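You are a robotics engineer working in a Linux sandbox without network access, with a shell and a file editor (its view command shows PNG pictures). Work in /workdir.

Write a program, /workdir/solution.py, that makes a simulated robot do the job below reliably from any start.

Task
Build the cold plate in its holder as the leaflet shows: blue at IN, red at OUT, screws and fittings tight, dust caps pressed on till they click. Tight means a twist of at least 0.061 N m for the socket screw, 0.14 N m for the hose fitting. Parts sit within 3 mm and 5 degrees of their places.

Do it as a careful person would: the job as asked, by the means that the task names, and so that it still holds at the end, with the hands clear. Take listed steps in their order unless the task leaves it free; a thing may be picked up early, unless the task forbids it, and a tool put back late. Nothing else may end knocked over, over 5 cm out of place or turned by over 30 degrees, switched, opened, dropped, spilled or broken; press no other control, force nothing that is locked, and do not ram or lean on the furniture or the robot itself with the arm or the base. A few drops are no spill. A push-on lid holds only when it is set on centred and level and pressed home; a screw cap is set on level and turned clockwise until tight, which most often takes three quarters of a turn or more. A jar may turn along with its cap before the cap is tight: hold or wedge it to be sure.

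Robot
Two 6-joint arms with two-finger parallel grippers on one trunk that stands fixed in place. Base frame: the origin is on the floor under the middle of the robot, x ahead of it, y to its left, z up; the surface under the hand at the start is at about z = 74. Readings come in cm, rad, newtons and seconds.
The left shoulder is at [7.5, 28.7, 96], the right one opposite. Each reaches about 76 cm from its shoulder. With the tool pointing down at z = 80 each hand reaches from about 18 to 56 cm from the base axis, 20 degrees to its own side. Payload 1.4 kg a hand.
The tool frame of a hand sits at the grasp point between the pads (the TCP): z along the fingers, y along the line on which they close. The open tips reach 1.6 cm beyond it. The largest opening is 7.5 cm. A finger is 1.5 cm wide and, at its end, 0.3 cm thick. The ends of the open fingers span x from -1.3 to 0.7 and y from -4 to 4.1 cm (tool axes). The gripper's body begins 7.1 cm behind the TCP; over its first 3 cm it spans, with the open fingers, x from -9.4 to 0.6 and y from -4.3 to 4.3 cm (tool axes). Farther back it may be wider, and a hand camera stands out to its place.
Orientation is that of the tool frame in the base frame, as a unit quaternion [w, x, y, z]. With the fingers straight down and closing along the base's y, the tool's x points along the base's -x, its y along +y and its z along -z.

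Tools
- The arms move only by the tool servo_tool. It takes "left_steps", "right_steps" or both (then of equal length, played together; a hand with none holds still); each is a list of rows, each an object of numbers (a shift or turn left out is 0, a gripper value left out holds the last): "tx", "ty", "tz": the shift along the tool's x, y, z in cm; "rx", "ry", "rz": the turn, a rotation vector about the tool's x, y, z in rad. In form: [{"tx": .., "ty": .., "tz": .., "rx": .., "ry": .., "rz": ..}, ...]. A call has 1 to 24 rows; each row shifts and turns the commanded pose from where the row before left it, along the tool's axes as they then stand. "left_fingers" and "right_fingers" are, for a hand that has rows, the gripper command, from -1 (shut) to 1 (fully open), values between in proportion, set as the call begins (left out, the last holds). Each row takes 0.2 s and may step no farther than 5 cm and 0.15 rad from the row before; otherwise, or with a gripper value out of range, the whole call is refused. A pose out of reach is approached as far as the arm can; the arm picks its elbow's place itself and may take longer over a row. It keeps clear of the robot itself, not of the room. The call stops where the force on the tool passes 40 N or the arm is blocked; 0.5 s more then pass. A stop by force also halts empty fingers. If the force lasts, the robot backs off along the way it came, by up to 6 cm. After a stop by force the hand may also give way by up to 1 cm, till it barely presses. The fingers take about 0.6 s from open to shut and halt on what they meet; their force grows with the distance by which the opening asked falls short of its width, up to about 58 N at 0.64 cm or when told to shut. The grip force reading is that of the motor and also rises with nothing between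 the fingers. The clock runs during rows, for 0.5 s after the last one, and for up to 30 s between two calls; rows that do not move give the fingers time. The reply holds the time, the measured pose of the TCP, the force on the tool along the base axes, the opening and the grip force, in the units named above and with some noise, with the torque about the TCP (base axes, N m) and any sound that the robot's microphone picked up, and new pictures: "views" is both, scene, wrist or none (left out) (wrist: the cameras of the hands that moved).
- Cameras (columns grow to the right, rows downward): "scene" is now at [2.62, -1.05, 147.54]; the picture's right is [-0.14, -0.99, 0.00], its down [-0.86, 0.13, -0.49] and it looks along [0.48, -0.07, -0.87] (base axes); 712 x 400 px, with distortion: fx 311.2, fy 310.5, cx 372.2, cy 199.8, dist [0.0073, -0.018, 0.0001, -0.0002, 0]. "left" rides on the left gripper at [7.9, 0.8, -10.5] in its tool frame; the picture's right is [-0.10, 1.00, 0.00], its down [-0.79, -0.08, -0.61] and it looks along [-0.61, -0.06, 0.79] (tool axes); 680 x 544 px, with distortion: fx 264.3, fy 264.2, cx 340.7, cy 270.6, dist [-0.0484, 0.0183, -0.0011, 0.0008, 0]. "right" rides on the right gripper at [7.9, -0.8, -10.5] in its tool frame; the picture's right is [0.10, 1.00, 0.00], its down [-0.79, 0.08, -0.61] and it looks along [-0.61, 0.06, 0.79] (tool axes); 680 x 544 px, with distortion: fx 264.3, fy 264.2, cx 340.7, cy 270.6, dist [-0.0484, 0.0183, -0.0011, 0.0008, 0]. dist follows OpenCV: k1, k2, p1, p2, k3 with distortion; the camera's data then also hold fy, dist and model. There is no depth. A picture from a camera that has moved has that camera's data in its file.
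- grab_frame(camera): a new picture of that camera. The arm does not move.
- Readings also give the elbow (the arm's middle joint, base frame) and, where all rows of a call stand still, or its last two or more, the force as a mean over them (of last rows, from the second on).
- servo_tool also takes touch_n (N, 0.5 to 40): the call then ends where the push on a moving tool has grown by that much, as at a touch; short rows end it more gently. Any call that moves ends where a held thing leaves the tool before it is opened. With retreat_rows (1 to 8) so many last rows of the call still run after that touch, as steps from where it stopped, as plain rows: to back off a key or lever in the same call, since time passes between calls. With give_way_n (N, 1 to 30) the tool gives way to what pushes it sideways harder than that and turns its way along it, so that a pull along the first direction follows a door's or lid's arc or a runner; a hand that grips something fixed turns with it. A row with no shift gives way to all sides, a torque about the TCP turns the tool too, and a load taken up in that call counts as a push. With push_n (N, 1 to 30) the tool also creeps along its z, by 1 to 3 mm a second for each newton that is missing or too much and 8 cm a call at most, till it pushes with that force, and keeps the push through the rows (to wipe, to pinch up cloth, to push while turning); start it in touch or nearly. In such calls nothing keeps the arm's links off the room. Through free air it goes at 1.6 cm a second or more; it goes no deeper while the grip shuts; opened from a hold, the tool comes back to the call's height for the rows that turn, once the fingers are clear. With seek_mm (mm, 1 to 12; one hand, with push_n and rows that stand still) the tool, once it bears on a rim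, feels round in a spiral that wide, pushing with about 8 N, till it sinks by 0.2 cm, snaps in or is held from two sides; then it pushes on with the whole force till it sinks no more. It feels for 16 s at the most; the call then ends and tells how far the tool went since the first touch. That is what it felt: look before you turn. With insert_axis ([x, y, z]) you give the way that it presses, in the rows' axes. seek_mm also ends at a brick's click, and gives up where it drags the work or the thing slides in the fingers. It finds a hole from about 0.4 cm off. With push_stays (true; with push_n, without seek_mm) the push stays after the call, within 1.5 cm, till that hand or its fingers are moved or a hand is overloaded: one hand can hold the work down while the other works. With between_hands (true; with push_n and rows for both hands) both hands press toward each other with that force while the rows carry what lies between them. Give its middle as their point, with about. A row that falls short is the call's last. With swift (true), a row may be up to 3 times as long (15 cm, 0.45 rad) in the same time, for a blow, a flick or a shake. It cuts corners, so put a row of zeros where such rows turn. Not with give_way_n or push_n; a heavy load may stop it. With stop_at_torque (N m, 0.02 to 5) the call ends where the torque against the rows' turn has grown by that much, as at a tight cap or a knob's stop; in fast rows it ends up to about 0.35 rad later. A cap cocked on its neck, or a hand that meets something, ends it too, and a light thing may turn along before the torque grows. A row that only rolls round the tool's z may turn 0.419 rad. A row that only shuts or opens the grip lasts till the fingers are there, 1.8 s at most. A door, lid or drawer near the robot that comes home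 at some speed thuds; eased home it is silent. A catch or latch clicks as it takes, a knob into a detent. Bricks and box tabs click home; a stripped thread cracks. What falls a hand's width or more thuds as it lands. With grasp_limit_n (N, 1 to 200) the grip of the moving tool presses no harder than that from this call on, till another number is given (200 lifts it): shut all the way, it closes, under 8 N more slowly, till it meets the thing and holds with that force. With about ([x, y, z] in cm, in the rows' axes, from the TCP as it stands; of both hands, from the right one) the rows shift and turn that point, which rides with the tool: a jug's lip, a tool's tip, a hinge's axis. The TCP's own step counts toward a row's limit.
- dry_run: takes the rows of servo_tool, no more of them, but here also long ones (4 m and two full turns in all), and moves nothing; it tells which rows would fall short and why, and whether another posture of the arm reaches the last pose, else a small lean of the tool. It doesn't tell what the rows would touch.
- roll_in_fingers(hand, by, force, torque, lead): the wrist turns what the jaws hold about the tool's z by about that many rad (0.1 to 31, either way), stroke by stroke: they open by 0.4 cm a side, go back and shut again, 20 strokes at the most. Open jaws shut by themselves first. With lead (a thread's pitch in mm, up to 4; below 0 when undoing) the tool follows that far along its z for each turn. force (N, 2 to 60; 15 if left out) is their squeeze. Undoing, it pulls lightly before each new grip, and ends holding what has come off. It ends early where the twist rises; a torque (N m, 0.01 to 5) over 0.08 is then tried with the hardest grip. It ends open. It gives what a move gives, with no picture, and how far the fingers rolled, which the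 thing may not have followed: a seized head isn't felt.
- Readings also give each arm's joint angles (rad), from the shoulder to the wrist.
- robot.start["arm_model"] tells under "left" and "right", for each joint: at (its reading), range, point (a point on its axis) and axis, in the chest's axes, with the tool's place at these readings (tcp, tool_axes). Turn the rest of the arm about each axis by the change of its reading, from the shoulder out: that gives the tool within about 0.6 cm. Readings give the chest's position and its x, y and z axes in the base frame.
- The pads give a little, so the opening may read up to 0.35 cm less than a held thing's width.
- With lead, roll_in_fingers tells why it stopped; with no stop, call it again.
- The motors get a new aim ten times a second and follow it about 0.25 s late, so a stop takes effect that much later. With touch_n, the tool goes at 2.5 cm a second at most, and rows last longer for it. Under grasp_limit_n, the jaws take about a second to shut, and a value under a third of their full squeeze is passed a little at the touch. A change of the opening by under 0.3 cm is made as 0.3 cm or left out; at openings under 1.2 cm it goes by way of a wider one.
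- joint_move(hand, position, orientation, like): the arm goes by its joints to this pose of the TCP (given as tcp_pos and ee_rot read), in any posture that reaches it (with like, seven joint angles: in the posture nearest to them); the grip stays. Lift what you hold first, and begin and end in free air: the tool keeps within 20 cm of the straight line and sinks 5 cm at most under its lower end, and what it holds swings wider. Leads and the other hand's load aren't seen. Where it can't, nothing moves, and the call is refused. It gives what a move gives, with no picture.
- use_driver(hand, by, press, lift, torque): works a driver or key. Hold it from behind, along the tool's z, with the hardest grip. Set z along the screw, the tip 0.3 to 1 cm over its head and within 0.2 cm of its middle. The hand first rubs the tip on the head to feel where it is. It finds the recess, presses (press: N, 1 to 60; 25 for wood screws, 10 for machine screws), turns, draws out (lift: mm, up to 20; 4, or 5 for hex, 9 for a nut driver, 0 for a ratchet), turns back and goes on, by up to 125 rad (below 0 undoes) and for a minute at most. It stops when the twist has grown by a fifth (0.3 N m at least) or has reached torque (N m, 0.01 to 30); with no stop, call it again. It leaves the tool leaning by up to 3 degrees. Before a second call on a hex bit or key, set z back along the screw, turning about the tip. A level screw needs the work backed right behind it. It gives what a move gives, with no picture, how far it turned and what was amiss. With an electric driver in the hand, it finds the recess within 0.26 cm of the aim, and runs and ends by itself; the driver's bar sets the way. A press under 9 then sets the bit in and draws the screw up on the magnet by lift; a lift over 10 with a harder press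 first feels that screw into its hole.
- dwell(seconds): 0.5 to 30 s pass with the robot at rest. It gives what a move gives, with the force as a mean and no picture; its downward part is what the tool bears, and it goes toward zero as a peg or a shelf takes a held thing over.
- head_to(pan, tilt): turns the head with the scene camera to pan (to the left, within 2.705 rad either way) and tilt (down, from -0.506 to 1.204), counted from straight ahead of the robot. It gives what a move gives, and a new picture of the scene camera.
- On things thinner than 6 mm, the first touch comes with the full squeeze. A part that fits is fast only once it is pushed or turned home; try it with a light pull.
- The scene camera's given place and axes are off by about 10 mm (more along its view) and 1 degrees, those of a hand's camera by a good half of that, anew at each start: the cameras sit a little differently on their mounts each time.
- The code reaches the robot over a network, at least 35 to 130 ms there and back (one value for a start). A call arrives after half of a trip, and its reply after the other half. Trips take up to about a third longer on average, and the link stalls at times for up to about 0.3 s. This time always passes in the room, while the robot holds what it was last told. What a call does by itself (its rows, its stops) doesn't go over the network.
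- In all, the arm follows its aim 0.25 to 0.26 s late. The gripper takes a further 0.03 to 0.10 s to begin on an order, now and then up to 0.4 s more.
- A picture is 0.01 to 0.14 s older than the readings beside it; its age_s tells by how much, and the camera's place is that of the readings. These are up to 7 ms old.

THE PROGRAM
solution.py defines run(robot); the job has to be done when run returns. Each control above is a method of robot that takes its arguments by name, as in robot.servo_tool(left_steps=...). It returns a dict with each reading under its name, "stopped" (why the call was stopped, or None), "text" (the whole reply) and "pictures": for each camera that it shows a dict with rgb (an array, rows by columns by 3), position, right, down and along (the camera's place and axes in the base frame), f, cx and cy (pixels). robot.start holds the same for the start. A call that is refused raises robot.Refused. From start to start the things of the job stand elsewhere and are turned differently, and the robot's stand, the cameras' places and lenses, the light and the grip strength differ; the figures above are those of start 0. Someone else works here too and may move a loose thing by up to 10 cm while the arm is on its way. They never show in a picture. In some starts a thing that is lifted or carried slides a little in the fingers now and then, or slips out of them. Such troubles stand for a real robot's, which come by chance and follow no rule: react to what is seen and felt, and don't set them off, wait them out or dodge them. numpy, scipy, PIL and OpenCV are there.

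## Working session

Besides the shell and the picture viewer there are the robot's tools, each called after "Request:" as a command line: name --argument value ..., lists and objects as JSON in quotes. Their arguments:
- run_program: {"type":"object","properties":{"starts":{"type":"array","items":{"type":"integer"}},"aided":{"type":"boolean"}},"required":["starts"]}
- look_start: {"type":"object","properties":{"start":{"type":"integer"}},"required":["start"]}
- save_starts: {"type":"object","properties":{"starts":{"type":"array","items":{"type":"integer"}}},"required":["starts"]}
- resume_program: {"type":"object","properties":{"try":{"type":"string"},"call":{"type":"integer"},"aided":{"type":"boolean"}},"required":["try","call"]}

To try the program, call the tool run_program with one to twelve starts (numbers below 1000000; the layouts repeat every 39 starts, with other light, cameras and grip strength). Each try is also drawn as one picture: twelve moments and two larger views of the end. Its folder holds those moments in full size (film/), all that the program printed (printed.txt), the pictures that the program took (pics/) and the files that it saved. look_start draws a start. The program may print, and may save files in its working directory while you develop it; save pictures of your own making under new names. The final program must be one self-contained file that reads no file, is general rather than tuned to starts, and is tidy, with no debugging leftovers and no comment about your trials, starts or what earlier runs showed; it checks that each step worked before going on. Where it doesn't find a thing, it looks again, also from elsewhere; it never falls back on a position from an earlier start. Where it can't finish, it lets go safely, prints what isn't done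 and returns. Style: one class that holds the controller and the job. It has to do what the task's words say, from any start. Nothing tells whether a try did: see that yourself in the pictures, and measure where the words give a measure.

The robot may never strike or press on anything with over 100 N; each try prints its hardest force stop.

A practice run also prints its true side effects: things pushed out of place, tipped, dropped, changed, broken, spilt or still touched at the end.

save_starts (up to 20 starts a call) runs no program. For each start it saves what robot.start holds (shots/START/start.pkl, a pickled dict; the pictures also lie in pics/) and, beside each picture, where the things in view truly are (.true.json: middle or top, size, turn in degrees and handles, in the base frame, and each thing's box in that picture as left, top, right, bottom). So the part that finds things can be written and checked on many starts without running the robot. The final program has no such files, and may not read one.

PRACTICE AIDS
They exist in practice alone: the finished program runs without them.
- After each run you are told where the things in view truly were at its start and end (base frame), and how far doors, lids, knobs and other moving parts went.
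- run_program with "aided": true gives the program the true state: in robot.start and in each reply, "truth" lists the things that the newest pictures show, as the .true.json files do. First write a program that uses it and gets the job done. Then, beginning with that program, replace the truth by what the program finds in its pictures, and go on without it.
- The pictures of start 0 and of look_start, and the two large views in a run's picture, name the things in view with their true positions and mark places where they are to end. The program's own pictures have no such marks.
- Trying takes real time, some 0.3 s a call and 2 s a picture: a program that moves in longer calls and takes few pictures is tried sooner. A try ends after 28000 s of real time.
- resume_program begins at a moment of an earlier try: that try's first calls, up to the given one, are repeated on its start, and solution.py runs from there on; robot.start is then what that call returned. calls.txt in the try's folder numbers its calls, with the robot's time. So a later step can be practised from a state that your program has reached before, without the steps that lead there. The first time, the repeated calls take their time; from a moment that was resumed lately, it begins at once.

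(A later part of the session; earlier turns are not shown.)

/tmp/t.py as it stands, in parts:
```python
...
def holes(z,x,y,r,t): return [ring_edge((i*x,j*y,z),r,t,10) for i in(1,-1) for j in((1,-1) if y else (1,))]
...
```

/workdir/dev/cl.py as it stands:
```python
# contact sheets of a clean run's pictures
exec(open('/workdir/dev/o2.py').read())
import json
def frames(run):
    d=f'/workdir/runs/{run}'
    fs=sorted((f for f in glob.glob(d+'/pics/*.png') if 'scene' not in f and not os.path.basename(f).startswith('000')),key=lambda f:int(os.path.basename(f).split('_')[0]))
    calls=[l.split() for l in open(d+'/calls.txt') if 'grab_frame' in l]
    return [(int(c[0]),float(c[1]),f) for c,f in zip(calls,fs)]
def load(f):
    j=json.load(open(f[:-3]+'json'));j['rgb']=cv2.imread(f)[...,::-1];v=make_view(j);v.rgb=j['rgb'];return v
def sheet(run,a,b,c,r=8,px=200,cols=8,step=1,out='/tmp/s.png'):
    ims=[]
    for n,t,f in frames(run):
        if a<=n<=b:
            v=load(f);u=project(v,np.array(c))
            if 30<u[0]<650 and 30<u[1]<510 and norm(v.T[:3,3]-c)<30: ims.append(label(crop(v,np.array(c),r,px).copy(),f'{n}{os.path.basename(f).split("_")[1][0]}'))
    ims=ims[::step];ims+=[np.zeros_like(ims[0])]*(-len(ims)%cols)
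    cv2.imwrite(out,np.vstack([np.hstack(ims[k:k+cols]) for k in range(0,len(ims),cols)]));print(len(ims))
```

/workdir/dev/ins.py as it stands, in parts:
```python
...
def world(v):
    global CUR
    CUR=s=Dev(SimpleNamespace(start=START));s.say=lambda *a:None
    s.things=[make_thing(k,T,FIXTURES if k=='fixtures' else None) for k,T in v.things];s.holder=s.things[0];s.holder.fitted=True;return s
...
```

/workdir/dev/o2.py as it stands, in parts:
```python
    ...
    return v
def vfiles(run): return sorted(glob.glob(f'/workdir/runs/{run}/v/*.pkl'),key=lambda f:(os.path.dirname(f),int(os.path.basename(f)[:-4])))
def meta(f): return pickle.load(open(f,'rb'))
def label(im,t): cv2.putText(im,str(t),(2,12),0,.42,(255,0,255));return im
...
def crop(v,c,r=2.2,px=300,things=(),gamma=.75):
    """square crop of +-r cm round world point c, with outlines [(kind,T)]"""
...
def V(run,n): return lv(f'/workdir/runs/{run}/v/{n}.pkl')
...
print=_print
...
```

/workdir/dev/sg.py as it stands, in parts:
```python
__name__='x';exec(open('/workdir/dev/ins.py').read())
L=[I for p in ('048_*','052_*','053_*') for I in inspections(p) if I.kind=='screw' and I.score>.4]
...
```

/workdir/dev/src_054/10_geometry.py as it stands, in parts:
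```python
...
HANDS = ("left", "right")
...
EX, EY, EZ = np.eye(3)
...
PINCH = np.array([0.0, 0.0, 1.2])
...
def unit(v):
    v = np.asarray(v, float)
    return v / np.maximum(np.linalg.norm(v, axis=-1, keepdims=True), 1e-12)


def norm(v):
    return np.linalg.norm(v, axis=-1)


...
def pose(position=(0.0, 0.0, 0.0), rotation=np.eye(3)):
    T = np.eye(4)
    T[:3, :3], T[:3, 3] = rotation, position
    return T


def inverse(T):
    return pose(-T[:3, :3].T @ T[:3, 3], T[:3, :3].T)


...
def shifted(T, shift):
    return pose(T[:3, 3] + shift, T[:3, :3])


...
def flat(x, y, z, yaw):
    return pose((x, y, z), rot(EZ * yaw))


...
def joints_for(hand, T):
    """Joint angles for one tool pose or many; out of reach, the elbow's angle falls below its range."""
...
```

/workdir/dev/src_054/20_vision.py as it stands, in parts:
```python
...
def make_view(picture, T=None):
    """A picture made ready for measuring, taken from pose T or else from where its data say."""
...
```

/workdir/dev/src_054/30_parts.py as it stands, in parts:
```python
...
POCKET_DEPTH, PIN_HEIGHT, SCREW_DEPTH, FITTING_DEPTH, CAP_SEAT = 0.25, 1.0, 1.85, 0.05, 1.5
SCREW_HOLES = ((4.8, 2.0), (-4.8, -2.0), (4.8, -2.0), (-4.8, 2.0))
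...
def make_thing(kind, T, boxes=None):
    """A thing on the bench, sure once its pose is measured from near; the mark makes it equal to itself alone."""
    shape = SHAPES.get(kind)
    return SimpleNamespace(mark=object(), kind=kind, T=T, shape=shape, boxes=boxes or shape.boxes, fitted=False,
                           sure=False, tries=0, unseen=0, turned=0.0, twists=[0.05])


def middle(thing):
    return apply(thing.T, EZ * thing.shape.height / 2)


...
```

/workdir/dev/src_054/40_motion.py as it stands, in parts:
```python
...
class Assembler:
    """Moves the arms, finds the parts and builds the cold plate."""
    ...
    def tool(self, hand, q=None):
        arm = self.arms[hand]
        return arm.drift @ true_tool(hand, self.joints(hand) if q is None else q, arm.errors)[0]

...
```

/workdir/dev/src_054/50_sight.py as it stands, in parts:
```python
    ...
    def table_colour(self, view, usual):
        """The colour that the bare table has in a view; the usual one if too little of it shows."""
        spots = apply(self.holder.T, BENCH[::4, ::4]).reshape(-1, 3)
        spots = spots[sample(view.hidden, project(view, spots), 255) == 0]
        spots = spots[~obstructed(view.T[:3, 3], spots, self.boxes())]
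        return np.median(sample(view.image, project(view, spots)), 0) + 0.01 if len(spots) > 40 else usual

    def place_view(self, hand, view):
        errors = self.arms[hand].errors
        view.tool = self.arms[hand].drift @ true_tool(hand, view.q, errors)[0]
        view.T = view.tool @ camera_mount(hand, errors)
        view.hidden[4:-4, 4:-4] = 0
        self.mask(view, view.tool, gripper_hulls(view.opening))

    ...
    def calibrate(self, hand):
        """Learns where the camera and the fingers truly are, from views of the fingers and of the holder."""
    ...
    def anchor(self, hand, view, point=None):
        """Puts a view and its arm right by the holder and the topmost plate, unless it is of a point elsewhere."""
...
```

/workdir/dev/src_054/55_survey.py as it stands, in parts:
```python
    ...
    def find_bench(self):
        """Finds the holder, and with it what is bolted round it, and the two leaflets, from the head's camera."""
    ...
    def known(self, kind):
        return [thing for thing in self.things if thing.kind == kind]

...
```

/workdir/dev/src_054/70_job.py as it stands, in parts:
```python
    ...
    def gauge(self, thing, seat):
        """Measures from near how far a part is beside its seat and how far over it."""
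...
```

View /tmp/s.png

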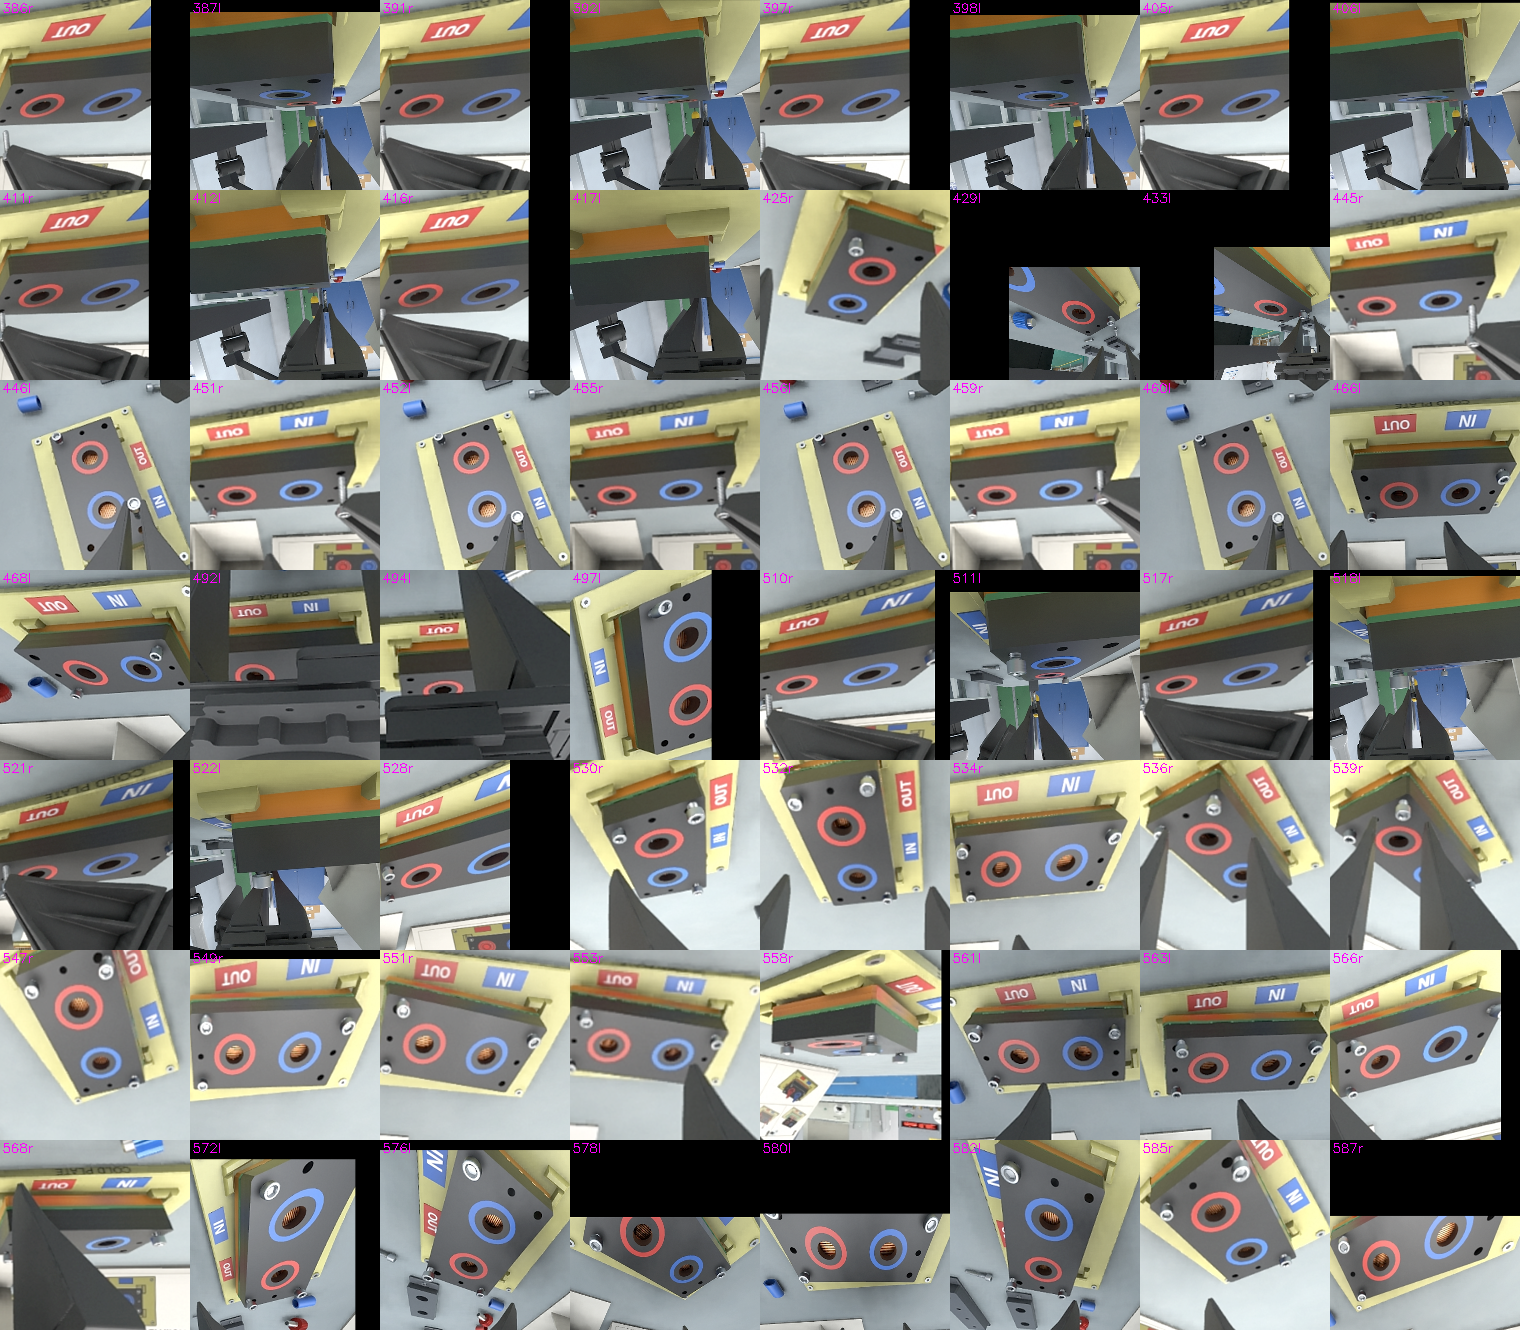

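Request:
save_starts --starts '[305]'

```text
shots/305: start.pkl, pics/000_scene.true.json, pics/000_right.true.json, pics/000_left.true.json
```

```bash
cd /workdir; cat >> dev/cl.py <<'EOF'
def rebuild(run,start):
    """a Dev calibrated from a clean run's pictures; s.view(n) gives the view of call n"""
    global CUR
    st=pickle.load(open(f'/workdir/shots/{start}/start.pkl','rb'));CUR=s=Dev(SimpleNamespace(start=st));s.say=lambda *a:None
    mount={h:inverse(pose(st[h+'_tcp_pos'],Rotation.from_quat(np.roll(st[h+'_ee_rot'],-1)).as_matrix()))@make_view(st['pictures'][h]).T for h in HANDS}
    F={n:f for n,t,f in frames(run)};s.F_=F
    def view(n,opening=7.5):
        h='left' if 'left' in F[n] else 'right';v=load(F[n]);v.q=joints_for(h,v.T@inverse(mount[h]));v.opening=opening;v.hand=h;v.n=n
        s.arms[h].drift=np.eye(4);s.place_view(h,v);v.white=s.table_colour(v,np.ones(3));return v
    s.view=view
    sc=sorted(glob.glob(f'/workdir/runs/{run}/pics/*scene.png'))[1];j=json.load(open(sc[:-3]+'json'));j['rgb']=cv2.imread(sc)[...,::-1]
    s.call=lambda *a,**k:{'pictures':{'scene':j}};Assembler.find_bench(s)
    ns=sorted(F);k=0
    for h in HANDS:
        mine=list(itertools.takewhile(lambda n:h in F[n],ns[k:]))[:8];k+=len(mine);it=iter(mine)
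        s.travel=lambda *a:None;s.look=lambda hand:view(next(it));c=iter(range(99));s.outlook=lambda *a:np.eye(4) if next(c)<len(mine) else None
        Assembler.calibrate(s,h)
    return s
EOF
ls shots/305 2>/dev/null
```

```text
pics
start.pkl
```

```bash
cd /workdir; cat > /tmp/a.py <<'EOF'
exec(open('/workdir/dev/cl.py').read())
s=rebuild('054_start305',305);print(fm(s.holder.T),[len(a.sightings) for a in s.arms.values()])
H=s.holder.T;stack=H@flat(0,0,.8+.75,-np.pi/2)
def add(k,T):
    t=make_thing(k,T);t.fitted=True;s.things.append(t);return t
add('base',H@flat(0,0,.8,-np.pi/2));add('gasket',stack);m=add('manifold',stack@pose(.2*EZ))
m0=m.T
old=fit_pose;sc=[]
def fp(*a,**k):
    f=old(*a,**k);sc.append((round(f.score,2),f.count));return f
fit_pose=fp
for n in [n for n in s.F_ if 360<n<850]:
    v=s.view(n)
    if norm(v.T[:3,3]-H[:3,3])>27: continue
    sc.clear();T=v.T;Assembler.anchor(s,v.hand,v)
    print(n,v.hand[0],sc,m.unseen,(v.T[:3,3]-T[:3,3]).round(1))
EOF
python /tmp/a.py 2>&1 | cut -c1-110 | awk 'NR==1||NR%1==0' | head -150
```

```text
(42.81,3.34,74.00|y0.6 t0.0@0) [9, 9]
386 r [(0.93, 482), (0.96, 310)] 0 [ 0.1 -0.2  0. ]
387 l [(0.77, 444), (0.75, 364)] 0 [-0.  -0.1  0. ]
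391 r [(0.93, 481), (0.96, 310)] 0 [ 0.1 -0.1  0. ]
392 l [(0.68, 450), (0.67, 450), (0.64, 364)] 0 [0. 0. 0.]
397 r [(0.93, 481), (0.96, 310)] 0 [ 0.  -0.1  0. ]
398 l [(0.75, 444), (0.74, 364)] 0 [-0.  0. -0.]
405 r [(0.93, 481), (0.96, 309)] 0 [ 0.  -0.1  0. ]
406 l [(0.61, 450), (0.63, 450), (0.59, 364)] 0 [ 0.   0.1 -0. ]
411 r [(0.93, 480), (0.95, 308)] 0 [ 0.  -0.1  0. ]
412 l [(0.58, 453), (0.57, 451), (0.52, 364)] 0 [0. 0. 0.]
416 r [(0.9, 480), (0.9, 308)] 0 [ 0.  -0.1  0. ]
417 l [(0.34, 460), (0.34, 466), (0.16, 353)] 1 [0. 0. 0.]
423 r [(0.88, 332), (0.88, 226)] 0 [-0.1  0.  -0.1]
425 r [(0.89, 645), (0.9, 364)] 0 [ 0.2 -0.1 -0.1]
429 l [(0.67, 291), (0.69, 287), (0.74, 206)] 0 [-0.  -0.1  0.1]
433 l [(0.77, 250), (0.74, 192)] 0 [-0.1 -0.1 -0.1]
445 r [(0.9, 663), (0.88, 364)] 0 [ 0.  -0.1  0. ]
446 l [(0.77, 665), (0.72, 343)] 0 [-0.1  0.2 -0.2]
451 r [(0.91, 663), (0.9, 364)] 0 [ 0.  -0.1  0. ]
452 l [(0.81, 673), (0.81, 346)] 0 [-0.1  0.2 -0.2]
455 r [(0.91, 663), (0.89, 364)] 0 [ 0.1 -0.1  0. ]
456 l [(0.79, 671), (0.8, 346)] 0 [-0.1  0.2 -0.2]
459 r [(0.84, 663), (0.82, 364)] 0 [ 0.1 -0.1  0. ]
460 l [(0.79, 667), (0.82, 340)] 0 [-0.1  0.2 -0.2]
466 l [(0.9, 663), (0.89, 364)] 0 [ 0.1  0.1 -0. ]
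468 l [(0.93, 595), (0.91, 364)] 0 [ 0.  0. -0.]
492 l [(0.94, 119), (0.0, 0)] 0 [0.1 0.  0.1]
497 l [(0.86, 506), (0.84, 257)] 0 [ 0.1 -0.3 -0.1]
500 l [(0.7, 315), (0.69, 95)] 0 [-0.1 -0.2 -0. ]
510 r [(0.92, 543), (0.91, 337)] 0 [ 0.1 -0.1  0. ]
511 l [(0.7, 415), (0.72, 364)] 0 [0. 0. 0.]
517 r [(0.88, 540), (0.85, 333)] 0 [ 0.1 -0.1  0. ]
518 l [(0.46, 426), (0.47, 426), (0.42, 364)] 1 [0.1 0.  0. ]
521 r [(0.78, 538), (0.68, 333)] 0 [ 0.1 -0.1  0.1]
522 l [(0.14, 419), (0.13, 429), (0.02, 350)] 1 [0. 0. 0.]
528 r [(0.88, 440), (0.9, 258)] 0 [-0.1 -0.  -0.1]
530 r [(0.76, 647), (0.72, 347)] 0 [ 0.1 -0.3 -0.1]
532 r [(0.82, 699), (0.83, 364)] 0 [ 0.1 -0.1 -0.1]
534 r [(0.89, 732), (0.87, 364)] 0 [-0.  -0.1 -0.1]
536 r [(0.74, 636), (0.67, 332)] 0 [ 0.1 -0.2 -0.2]
539 r [(0.63, 546), (0.65, 545), (0.5, 324)] 0 [ 0.1 -0.2 -0.2]
547 r [(0.58, 698), (0.58, 698), (0.27, 364)] 1 [-0.1  0.  -0. ]
549 r [(0.53, 634), (0.53, 634), (0.2, 364)] 2 [-0.  -0.1 -0.1]
551 r [(0.59, 732), (0.59, 732), (0.21, 364)] 3 [-0.2  0.  -0.1]
556 r [(0.91, 36), (0.0, 0)] 3 [0. 0. 0.]
558 r [(0.48, 550), (0.5, 549), (0.3, 364)] 4 [ 0.  -0.1 -0. ]
561 l [(0.56, 715), (0.57, 715), (0.21, 357)] 5 [ 0.   0.1 -0.1]
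563 l [(0.57, 666), (0.58, 666), (0.26, 364)] 6 [-0.   0.1 -0. ]
566 r [(0.47, 528), (0.47, 529), (0.27, 353)] 7 [-0.1 -0.1  0.1]
568 r [(0.64, 485), (0.64, 485), (0.29, 213)] 8 [ 0.1 -0.1  0. ]
572 l [(0.44, 519), (0.43, 540), (0.13, 304)] 9 [0. 0. 0.]
574 l [(0.71, 262), (0.25, 84)] 10 [0.1 0.  0.1]
576 l [(0.36, 593), (0.34, 605), (0.09, 354)] 11 [0. 0. 0.]
578 l [(0.41, 451), (0.41, 449), (0.15, 309)] 12 [0. 0. 0.]
580 l [(0.38, 467), (0.36, 458), (0.11, 302)] 13 [0. 0. 0.]
582 l [(0.37, 589), (0.37, 589), (0.09, 364)] 14 [0. 0. 0.]
585 r [(0.57, 662), (0.57, 662), (0.29, 364)] 15 [ 0.  -0.   0.1]
587 r [(0.43, 445), (0.42, 454), (0.13, 274)] 16 [0. 0. 0.]
589 r [(0.4, 199), (0.41, 205), (0.14, 119)] 17 [0. 0. 0.]
591 r [(0.38, 298), (0.4, 288), (0.13, 187)] 18 [0. 0. 0.]
593 r [(0.33, 214), (0.42, 195), (0.15, 153)] 19 [0. 0. 0.]
595 r [(0.2, 253), (0.31, 252), (0.1, 184)] 20 [0. 0. 0.]
598 l [(0.47, 303), (0.5, 278), (0.18, 158)] 21 [ 0.5 -0.1 -0.8]
600 l [(0.45, 422), (0.45, 420), (0.18, 261)] 22 [0.  0.1 0. ]
604 r [(0.54, 257), (0.52, 255), (0.17, 137)] 23 [ 0.1 -0.  -0. ]
606 r [(0.34, 136), (0.63, 140), (0.12, 57)] 24 [-0.2  0.1 -0.2]
608 r [(0.57, 340), (0.65, 347), (0.31, 147)] 25 [ 0.1 -0.2 -0.1]
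611 r [(0.45, 327), (0.52, 332), (0.3, 146)] 26 [ 0.  -0.1 -0.1]
621 l [(0.38, 580), (0.37, 595), (0.09, 360)] 27 [0. 0. 0.]
622 r [(0.41, 630), (0.43, 630), (0.13, 364)] 28 [0. 0. 0.]
628 l [(0.39, 580), (0.37, 594), (0.09, 360)] 29 [0. 0. 0.]
629 r [(0.3, 630), (0.34, 629), (0.01, 364)] 30 [0. 0. 0.]
641 l [(0.38, 576), (0.37, 591), (0.1, 359)] 31 [0. 0. 0.]
642 r [(0.29, 630), (0.32, 630), (0.03, 364)] 32 [0. 0. 0.]
655 l [(0.52, 689), (0.52, 689), (0.16, 364)] 33 [ 0.   0.1 -0. ]
657 l [(0.56, 663), (0.57, 663), (0.24, 364)] 34 [-0.   0.1 -0. ]
660 l [(0.54, 643), (0.54, 643), (0.22, 364)] 35 [-0.1  0.  -0. ]
662 l [(0.54, 690), (0.55, 690), (0.19, 364)] 36 [-0.   0.  -0.1]
664 l [(0.58, 732), (0.58, 732), (0.18, 364)] 37 [-0.   0.1 -0.1]
668 l [(0.65, 461), (0.66, 461), (0.31, 198)] 38 [0.1 0.2 0. ]
670 l [(0.45, 560), (0.49, 544), (0.32, 351)] 39 [ 0.9  0.5 -0.2]
673 r [(0.53, 527), (0.55, 526), (0.2, 252)] 40 [ 0.1  0.3 -0.3]
675 r [(0.23, 248), (0.27, 228), (0.03, 183)] 41 [0. 0. 0.]
678 l [(0.55, 725), (0.55, 725), (0.18, 363)] 42 [ 0.   0.1 -0.1]
680 l [(0.58, 666), (0.58, 666), (0.25, 364)] 43 [-0.   0.1 -0.1]
683 l [(0.52, 686), (0.53, 686), (0.14, 364)] 44 [-0.   0.2  0. ]
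685 l [(0.5, 605), (0.5, 606), (0.13, 307)] 45 [ 0.2 -0.1 -0. ]
688 l [(0.52, 679), (0.53, 679), (0.15, 364)] 46 [-0.   0.2 -0. ]
690 l [(0.5, 606), (0.51, 606), (0.14, 306)] 47 [ 0. -0. -0.]
692 l [(0.37, 537), (0.38, 551), (0.13, 347)] 48 [0. 0. 0.]
694 l [(0.44, 653), (0.44, 652), (0.11, 364)] 49 [0. 0. 0.]
697 r [(0.8, 71), (0.14, 12)] 49 [-0.  -0.1 -0.1]
699 r [(0.28, 122), (0.31, 137), (0.14, 80)] 50 [0. 0. 0.]
701 r [(0.47, 635), (0.47, 635), (0.2, 353)] 51 [ 0.1 -0.1 -0. ]
703 r [(0.4, 644), (0.4, 644), (0.15, 364)] 52 [0. 0. 0.]
715 r [(0.59, 732), (0.59, 732), (0.21, 364)] 53 [-0.1 -0.  -0.1]
724 l [(0.42, 495), (0.42, 451), (0.13, 323)] 54 [0. 0. 0.]
734 r [(0.42, 512), (0.43, 512), (0.21, 364)] 55 [0. 0. 0.]
736 r [(0.63, 614), (0.64, 614), (0.25, 282)] 56 [ 0.1 -0.2 -0.1]
743 l [(0.54, 700), (0.54, 700), (0.16, 364)] 57 [ 0.   0.2 -0. ]
752 r [(0.58, 726), (0.58, 726), (0.26, 364)] 58 [-0.1 -0.1 -0. ]
761 l [(0.55, 723), (0.56, 722), (0.19, 360)] 59 [-0.1  0.1 -0.1]
763 l [(0.57, 666), (0.58, 666), (0.25, 364)] 60 [-0.1  0.1 -0.1]
765 l [(0.57, 732), (0.58, 732), (0.18, 364)] 61 [-0.1  0.  -0.1]
767 l [(0.44, 651), (0.46, 645), (0.12, 364)] 62 [ 0.  -0.2  0.1]
769 l [(0.59, 732), (0.59, 732), (0.21, 364)] 63 [-0.  -0.1  0.1]
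774 r [(0.56, 433), (0.6, 438), (0.38, 259)] 64 [-0.  -0.1  0.1]
776 r [(0.7, 468), (0.71, 470), (0.32, 180)] 65 [ 0.2 -0.1  0. ]
786 r [(0.42, 239), (0.48, 228), (0.38, 171)] 66 [ 0.3 -0.1 -0.3]
789 l [(0.55, 723), (0.55, 723), (0.18, 361)] 67 [-0.   0.1 -0.1]
791 l [(0.57, 666), (0.58, 666), (0.25, 364)] 68 [-0.1  0.1  0. ]
793 l [(0.34, 463), (0.35, 449), (0.09, 326)] 69 [0. 0. 0.]
795 l [(0.37, 650), (0.38, 651), (0.08, 362)] 70 [0. 0. 0.]
798 l [(0.35, 530), (0.34, 543), (0.09, 346)] 71 [0. 0. 0.]
800 l [(0.56, 630), (0.57, 629), (0.33, 354)] 72 [ 0.1 -0.2 -0.1]
804 r [(0.49, 663), (0.49, 663), (0.19, 364)] 73 [ 0.  -0.1 -0.1]
806 r [(0.48, 491), (0.49, 489), (0.23, 257)] 74 [ 0.   0.  -0.1]
810 l [(0.34, 510), (0.34, 510), (0.06, 304)] 75 [0. 0. 0.]
812 l [(0.27, 539), (0.35, 481), (0.1, 364)] 76 [0. 0. 0.]
815 r [(0.38, 276), (0.36, 269), (0.12, 180)] 77 [0. 0. 0.]
817 r [(0.37, 218), (0.35, 221), (0.09, 137)] 78 [0. 0. 0.]
819 r [(0.4, 378), (0.46, 386), (0.25, 254)] 79 [-0.2  0.1  0.1]
821 r [(0.5, 644), (0.51, 645), (0.18, 312)] 80 [-0.  0. -0.]
824 r [(0.59, 406), (0.61, 404), (0.24, 184)] 81 [0.1 0.1 0. ]
826 r [(0.58, 243), (0.64, 245), (0.43, 114)] 82 [0.1 0.  0.2]
828 r [(0.45, 658), (0.45, 658), (0.19, 364)] 83 [ 0.  0. -0.]
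830 r [(0.35, 638), (0.36, 638), (0.15, 364)] 84 [0. 0. 0.]
833 l [(0.44, 675), (0.44, 675), (0.12, 364)] 85 [0. 0. 0.]
836 l [(0.44, 638), (0.44, 639), (0.11, 364)] 86 [0. 0. 0.]
```

```bash
cd /workdir; cat > /tmp/a.py <<'EOF'
exec(open('/workdir/dev/cl.py').read())
s=rebuild('054_start305',305)
H=s.holder.T;stack=H@flat(0,0,.8+.75,-np.pi/2)
def add(k,T):
    t=make_thing(k,T);t.fitted=True;s.things.append(t);return t
b=add('base',H@flat(0,0,.8,-np.pi/2));add('gasket',stack);m=add('manifold',stack@pose(.2*EZ))
top=m.T@pose(1.6*EZ);holes=[top@pose((x,y,-SCREW_DEPTH)) for x,y in SCREW_HOLES]
add('screw',holes[0]);add('screw',holes[1])
old=fit_pose;sc=[]
def fp(*a,**k):
    f=old(*a,**k);sc.append((round(f.score,2),f.count,fo(holes[2],f.T)));return f
def G(t,seat,ns):
    global fit_pose
    vs=[Assembler.anchor(s,'left' if 'left' in s.F_[n] else 'right',s.view(n)) for n in ns];s.close_views=lambda *a,**k:vs
    fit_pose=fp;r=s.gauge(t,seat);fit_pose=old;print(ns,np.round(r,2),fo(seat,t.T));return vs
t=make_thing('screw',holes[2]);s.things.append(t)
vs=G(t,holes[2],(528,530));print(*sc[-4:],sep='\n')
ims=[crop(v,middle(t),1.6,300,[('screw',T)]) for v in vs for T in (holes[2],t.T)]
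vs=G(t,holes[2],(532,534));print(*sc[-4:],sep='\n')
ims+=[crop(v,middle(t),1.6,300,[('screw',T)]) for v in vs for T in (holes[2],t.T)]
seat=m.T
for ns in ((561,563),(655,657),(678,680),(761,763),(789,791)):
    m.fitted=False;vs=G(m,seat,ns);m.T=seat
ims+=[crop(v,middle(m),7,600,[('manifold',seat)]) for v in (s.view(558),vs[1])]
cv2.imwrite('/tmp/s.png',np.vstack([np.hstack(ims[:4]),np.hstack(ims[4:8]),np.hstack(ims[8:])]))
EOF
python /tmp/a.py 2>&1 | cut -c1-140
```

```text
(528, 530) [0.34 0.17] -1.2 -3.2 1.7 -0.5 -0.9 -0.0
(0.57, 152, '-1.3 -0.7 0.1 0.3 -1.2 -0.0')
(0.25, 164, '-0.0 0.2 3.4 -0.4 -0.1 -0.0')
(0.2, 176, '-0.7 -0.0 6.3 -0.1 -0.5 0.0')
(0.83, 160, '-1.2 -3.2 1.7 -0.5 -0.9 -0.0')
(532, 534) [0.25 0.18] 0.5 -0.7 1.8 5.5 -5.2 0.0
(0.56, 144, '-1.0 -1.3 -0.6 1.3 -1.0 -0.0')
(0.26, 150, '-0.2 -0.0 3.1 0.1 -0.2 0.0')
(0.23, 164, '0.1 -0.0 5.9 0.1 0.0 -0.0')
(0.72, 144, '0.5 -0.7 1.8 5.5 -5.2 0.0')
(561, 563) [1.25 0.59] -4.8 -3.7 3.2 -2.0 1.6 -6.0
(655, 657) [1.29 0.61] -5.0 -3.5 3.2 -2.2 1.5 -6.3
(678, 680) [1.27 0.6 ] -4.8 -3.6 3.2 -2.2 1.3 -6.2
(761, 763) [1.27 0.6 ] -4.9 -3.6 3.2 -2.2 1.3 -6.2
(789, 791) [1.27 0.59] -4.8 -3.6 3.1 -2.2 1.4 -6.2
```

View /tmp/s.png

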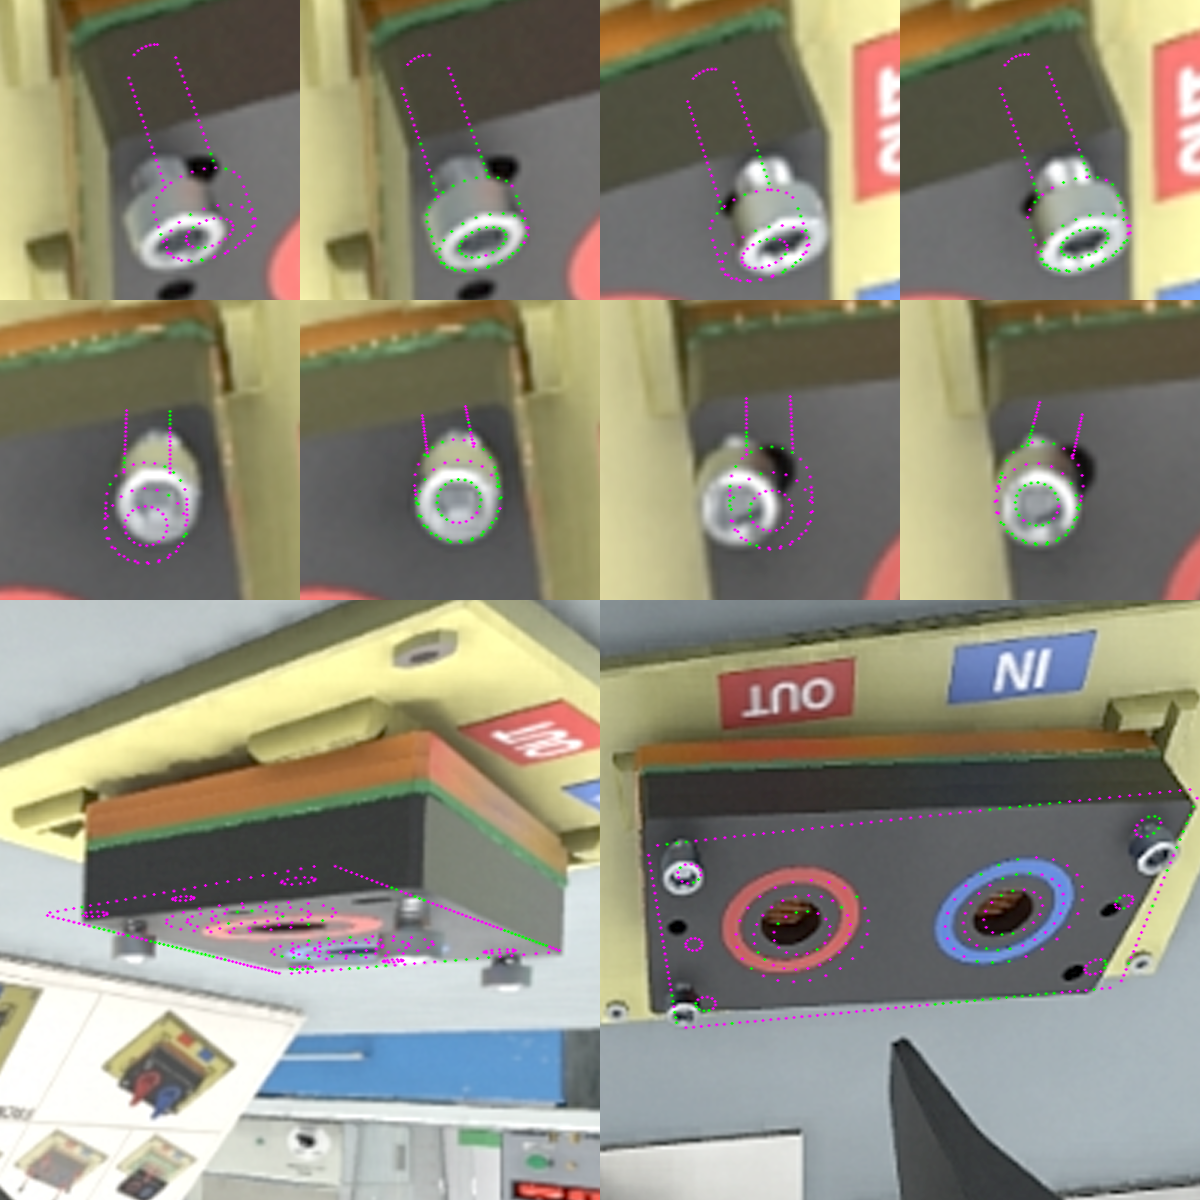

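```bash
cd /workdir; cat > /tmp/a.py <<'EOF'
exec(open('/workdir/dev/cl.py').read())
s=rebuild('054_start305',305)
H=s.holder.T;stack=H@flat(0,0,.8+.75,-np.pi/2)
def add(k,T):
    t=make_thing(k,T);t.fitted=True;s.things.append(t);return t
b=add('base',H@flat(0,0,.8,-np.pi/2));add('gasket',stack);m=add('manifold',stack@pose(.2*EZ))
top=m.T@pose(1.6*EZ);holes=[top@pose((x,y,-SCREW_DEPTH)) for x,y in SCREW_HOLES]
add('screw',holes[0]);add('screw',holes[1])
R=[]
for ns in ((510,517,521),(511,518,522)):
    row=[]
    for n,z in zip(ns,(3.4,2.22,1.25)):
        v=s.view(n,.6 if n in(511,518,522) else 7.5);Assembler.anchor(s,v.hand,v);print(n,unit(holes[2][:3,3]+2*EZ-v.T[:3,3]),fm(v.tool),fm(v.tool@pose(PINCH)))
        row.append(label(crop(v,holes[2][:3,3]+3.2*EZ,2.6,480,[('screw',shifted(holes[2],z*EZ)),('manifold',m.T)]).copy(),n))
    R.append(np.hstack(row))
print(fm(holes[2]))
cv2.imwrite('/tmp/s.png',np.vstack(R))
EOF
python /tmp/a.py 2>&1 | cut -c1-140; sed -n 505,530p runs/054_start305/calls.txt | tr '\n' ';'
```

```text
510 [ 0.87  0.07 -0.49] (34.04,-8.58,85.26|y151.1 t140.1@-29) (34.71,-8.95,84.34|y151.1 t140.1@-29)
517 [ 0.87  0.07 -0.49] (34.00,-8.62,85.18|y150.9 t140.2@-29) (34.67,-9.00,84.26|y150.9 t140.2@-29)
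521 [ 0.87  0.07 -0.49] (34.00,-8.63,85.17|y151.0 t140.2@-29) (34.68,-9.01,84.25|y151.0 t140.2@-29)
511 [-0.06 -0.99 -0.1 ] (40.91,-0.19,81.59|y90.9 t117.1@-90) (40.91,-1.26,81.05|y90.9 t117.1@-90)
518 [-0.05 -1.   -0.01] (40.81,-0.27,80.52|y90.1 t115.5@-90) (40.82,-1.35,80.01|y90.1 t115.5@-90)
522 [-0.04 -1.    0.06] (40.60,-0.24,79.43|y90.3 t115.6@-90) (40.61,-1.33,78.91|y90.3 t115.6@-90)
(40.86,-1.49,75.50|y-89.4 t0.0@0)
505 935.0 s servo_tool;506 936.6 s servo_tool;507 945.1 s servo_tool;508 946.3 s servo_tool;509 951.1 s servo_tool;510 951.2 s grab_frame;511 951.3 s grab_frame;512 952.8 s servo_tool;513 954.4 s servo_tool;514 956.0 s servo_tool;515 957.6 s servo_tool;516 959.0 s servo_tool;517 959.1 s grab_frame;518 959.2 s grab_frame;519 960.6 s servo_tool;520 961.8 s servo_tool;521 961.9 s grab_frame;522 962.0 s grab_frame;523 963.5 s servo_tool;524 964.7 s servo_tool;525 966.3 s servo_tool;526 970.5 s servo_tool;527 973.9 s servo_tool;528 973.9 s grab_frame;529 980.5 s servo_tool;530 980.6 s grab_frame;
```

View /tmp/s.png

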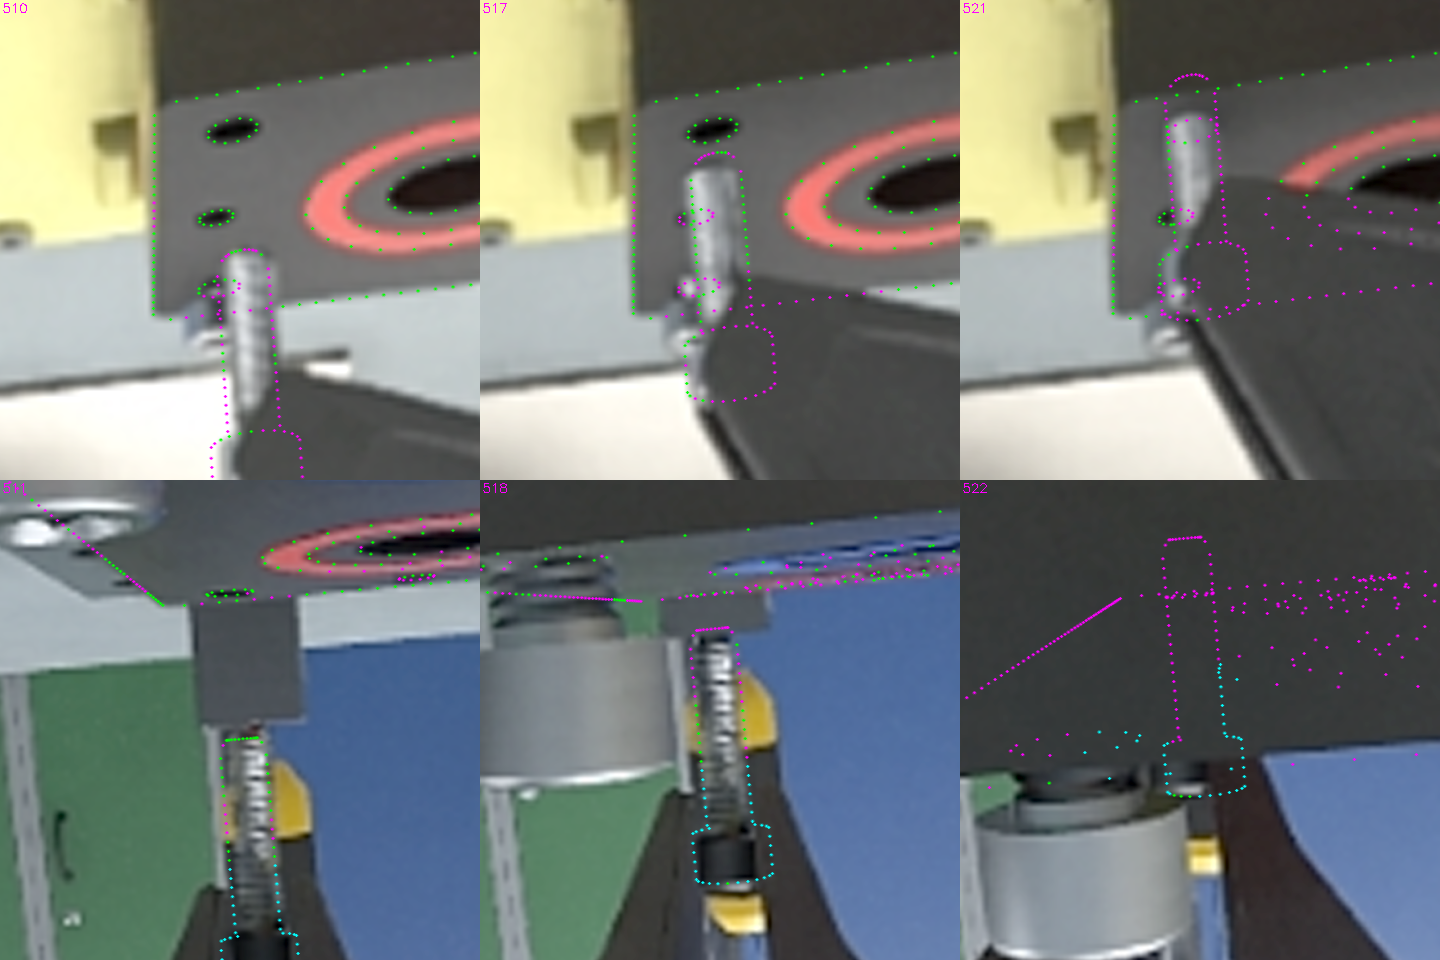

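```bash
cd /workdir; sed -n 1,40p dev/ins.py | grep -n -A8 'def world'; cat > /tmp/b.py <<'EOF'
__name__='x';exec(open('/workdir/dev/ins.py').read())
part=int(sys.argv[1]);old=fit_pose;sc=[]
def fp(*a,**k):
    f=old(*a,**k);sc.append(f.score);return f
for d in sorted(glob.glob('/workdir/runs/053_*'))[part::2]:
    run=os.path.basename(d);ns=sorted(int(os.path.basename(f)[:-4]) for f in glob.glob(d+'/v/*.pkl'));out=[];k=0
    for l in open(d+'/o.txt'):
        if 'SEATED screw True' not in l: continue
        k+=1
        if k>3: break
        n=int(l[1:l.index(']')]);vs=[V(run,m) for m in ns if m<=n][-2:] if 0 else [V(run,m) for m in [m for m in ns if m<=n][-2:]]
        s=world(vs[-1]);CUR=s
        for x in s.things: x.fitted=x.kind in('holder','base','gasket','manifold','fin')
        s.things=[x for x in s.things if not(x.kind=='screw' and norm(x.T[:3,3]-s.holder.T[:3,3])<7)]
        top=s.known('manifold')[0].T@pose(1.6*EZ)
        vs=[Assembler.anchor(s,v.hand,v) for v in vs];s.close_views=lambda *a,**k:vs
        for j,(x,y) in enumerate(SCREW_HOLES):
            if j<k-1: continue
            hole=top@pose((x,y,-SCREW_DEPTH));t=make_thing('screw',hole);s.things.append(t);sc.clear()
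            fit_pose=fp;r=s.gauge(t,hole);fit_pose=old;s.things.remove(t)
            out.append(f"{'F' if j<k else 'e'}{max(sc[-4:]):.2f}{'*' if r[0]<.3 and r[1]<.4 else ''}")
    print(run,*out,flush=True)
EOF
(timeout 280 python /tmp/b.py 0 > /tmp/b0.txt 2>&1 &  timeout 280 python /tmp/b.py 1 > /tmp/b1.txt 2>&1; wait); cat /tmp/b0.txt /tmp/b1.txt | cut -c1-200
```

```text
19:def world(v):
20-    global CUR
21-    CUR=s=Dev(SimpleNamespace(start=START));s.say=lambda *a:None
22-    s.things=[make_thing(k,T,FIXTURES if k=='fixtures' else None) for k,T in v.things];s.holder=s.things[0];s.holder.fitted=True;return s
23-START=pickle.load(open('/workdir/shots/0/start.pkl','rb'))
053_start221 F0.75* e0.57 e0.35 e0.43 F0.73* e0.46 e0.30 F0.69* e0.77
053_start227 F0.81* e0.53 e0.34 e0.32 F0.77* e0.44 e0.28 F0.74* e0.28
053_start229 F0.74* e0.49 e0.38 e0.41 F0.73* e0.27 e0.43 F0.79* e0.34
053_start233 F0.71* e0.23 e0.29 e0.35 F0.76* e0.38 e0.24 F0.74* e0.36
053_start252 F0.69* e0.35 e0.28 e0.28 F0.70* e0.40 e0.17 F0.72* e0.49
053_start256 F0.57* e0.20 e0.18 e0.35 F0.74* e0.27 e0.67 F0.74* e0.35
053_start226 F0.79* e0.38 e0.32 e0.41 F0.78* e0.32 e0.71 F0.80* e0.33
053_start228 F0.75* e0.42 e0.32 e0.49 F0.74* e0.39 e0.56 F0.76* e0.26
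053_start230 F0.77* e0.39 e0.32 e0.36 F0.80* e0.61 e0.79 F0.67* e0.27
053_start240 F0.60* e0.33 e0.24 e0.28 F0.73* e0.31 e0.21 F0.69* e0.33
053_start255 F0.68* e0.28 e0.24 e0.22 F0.79* e0.39 e0.79 F0.68* e0.00
053_start264 F0.73* e0.29 e0.21 e0.22 F0.69* e0.29 e0.34 F0.62* e0.00
```

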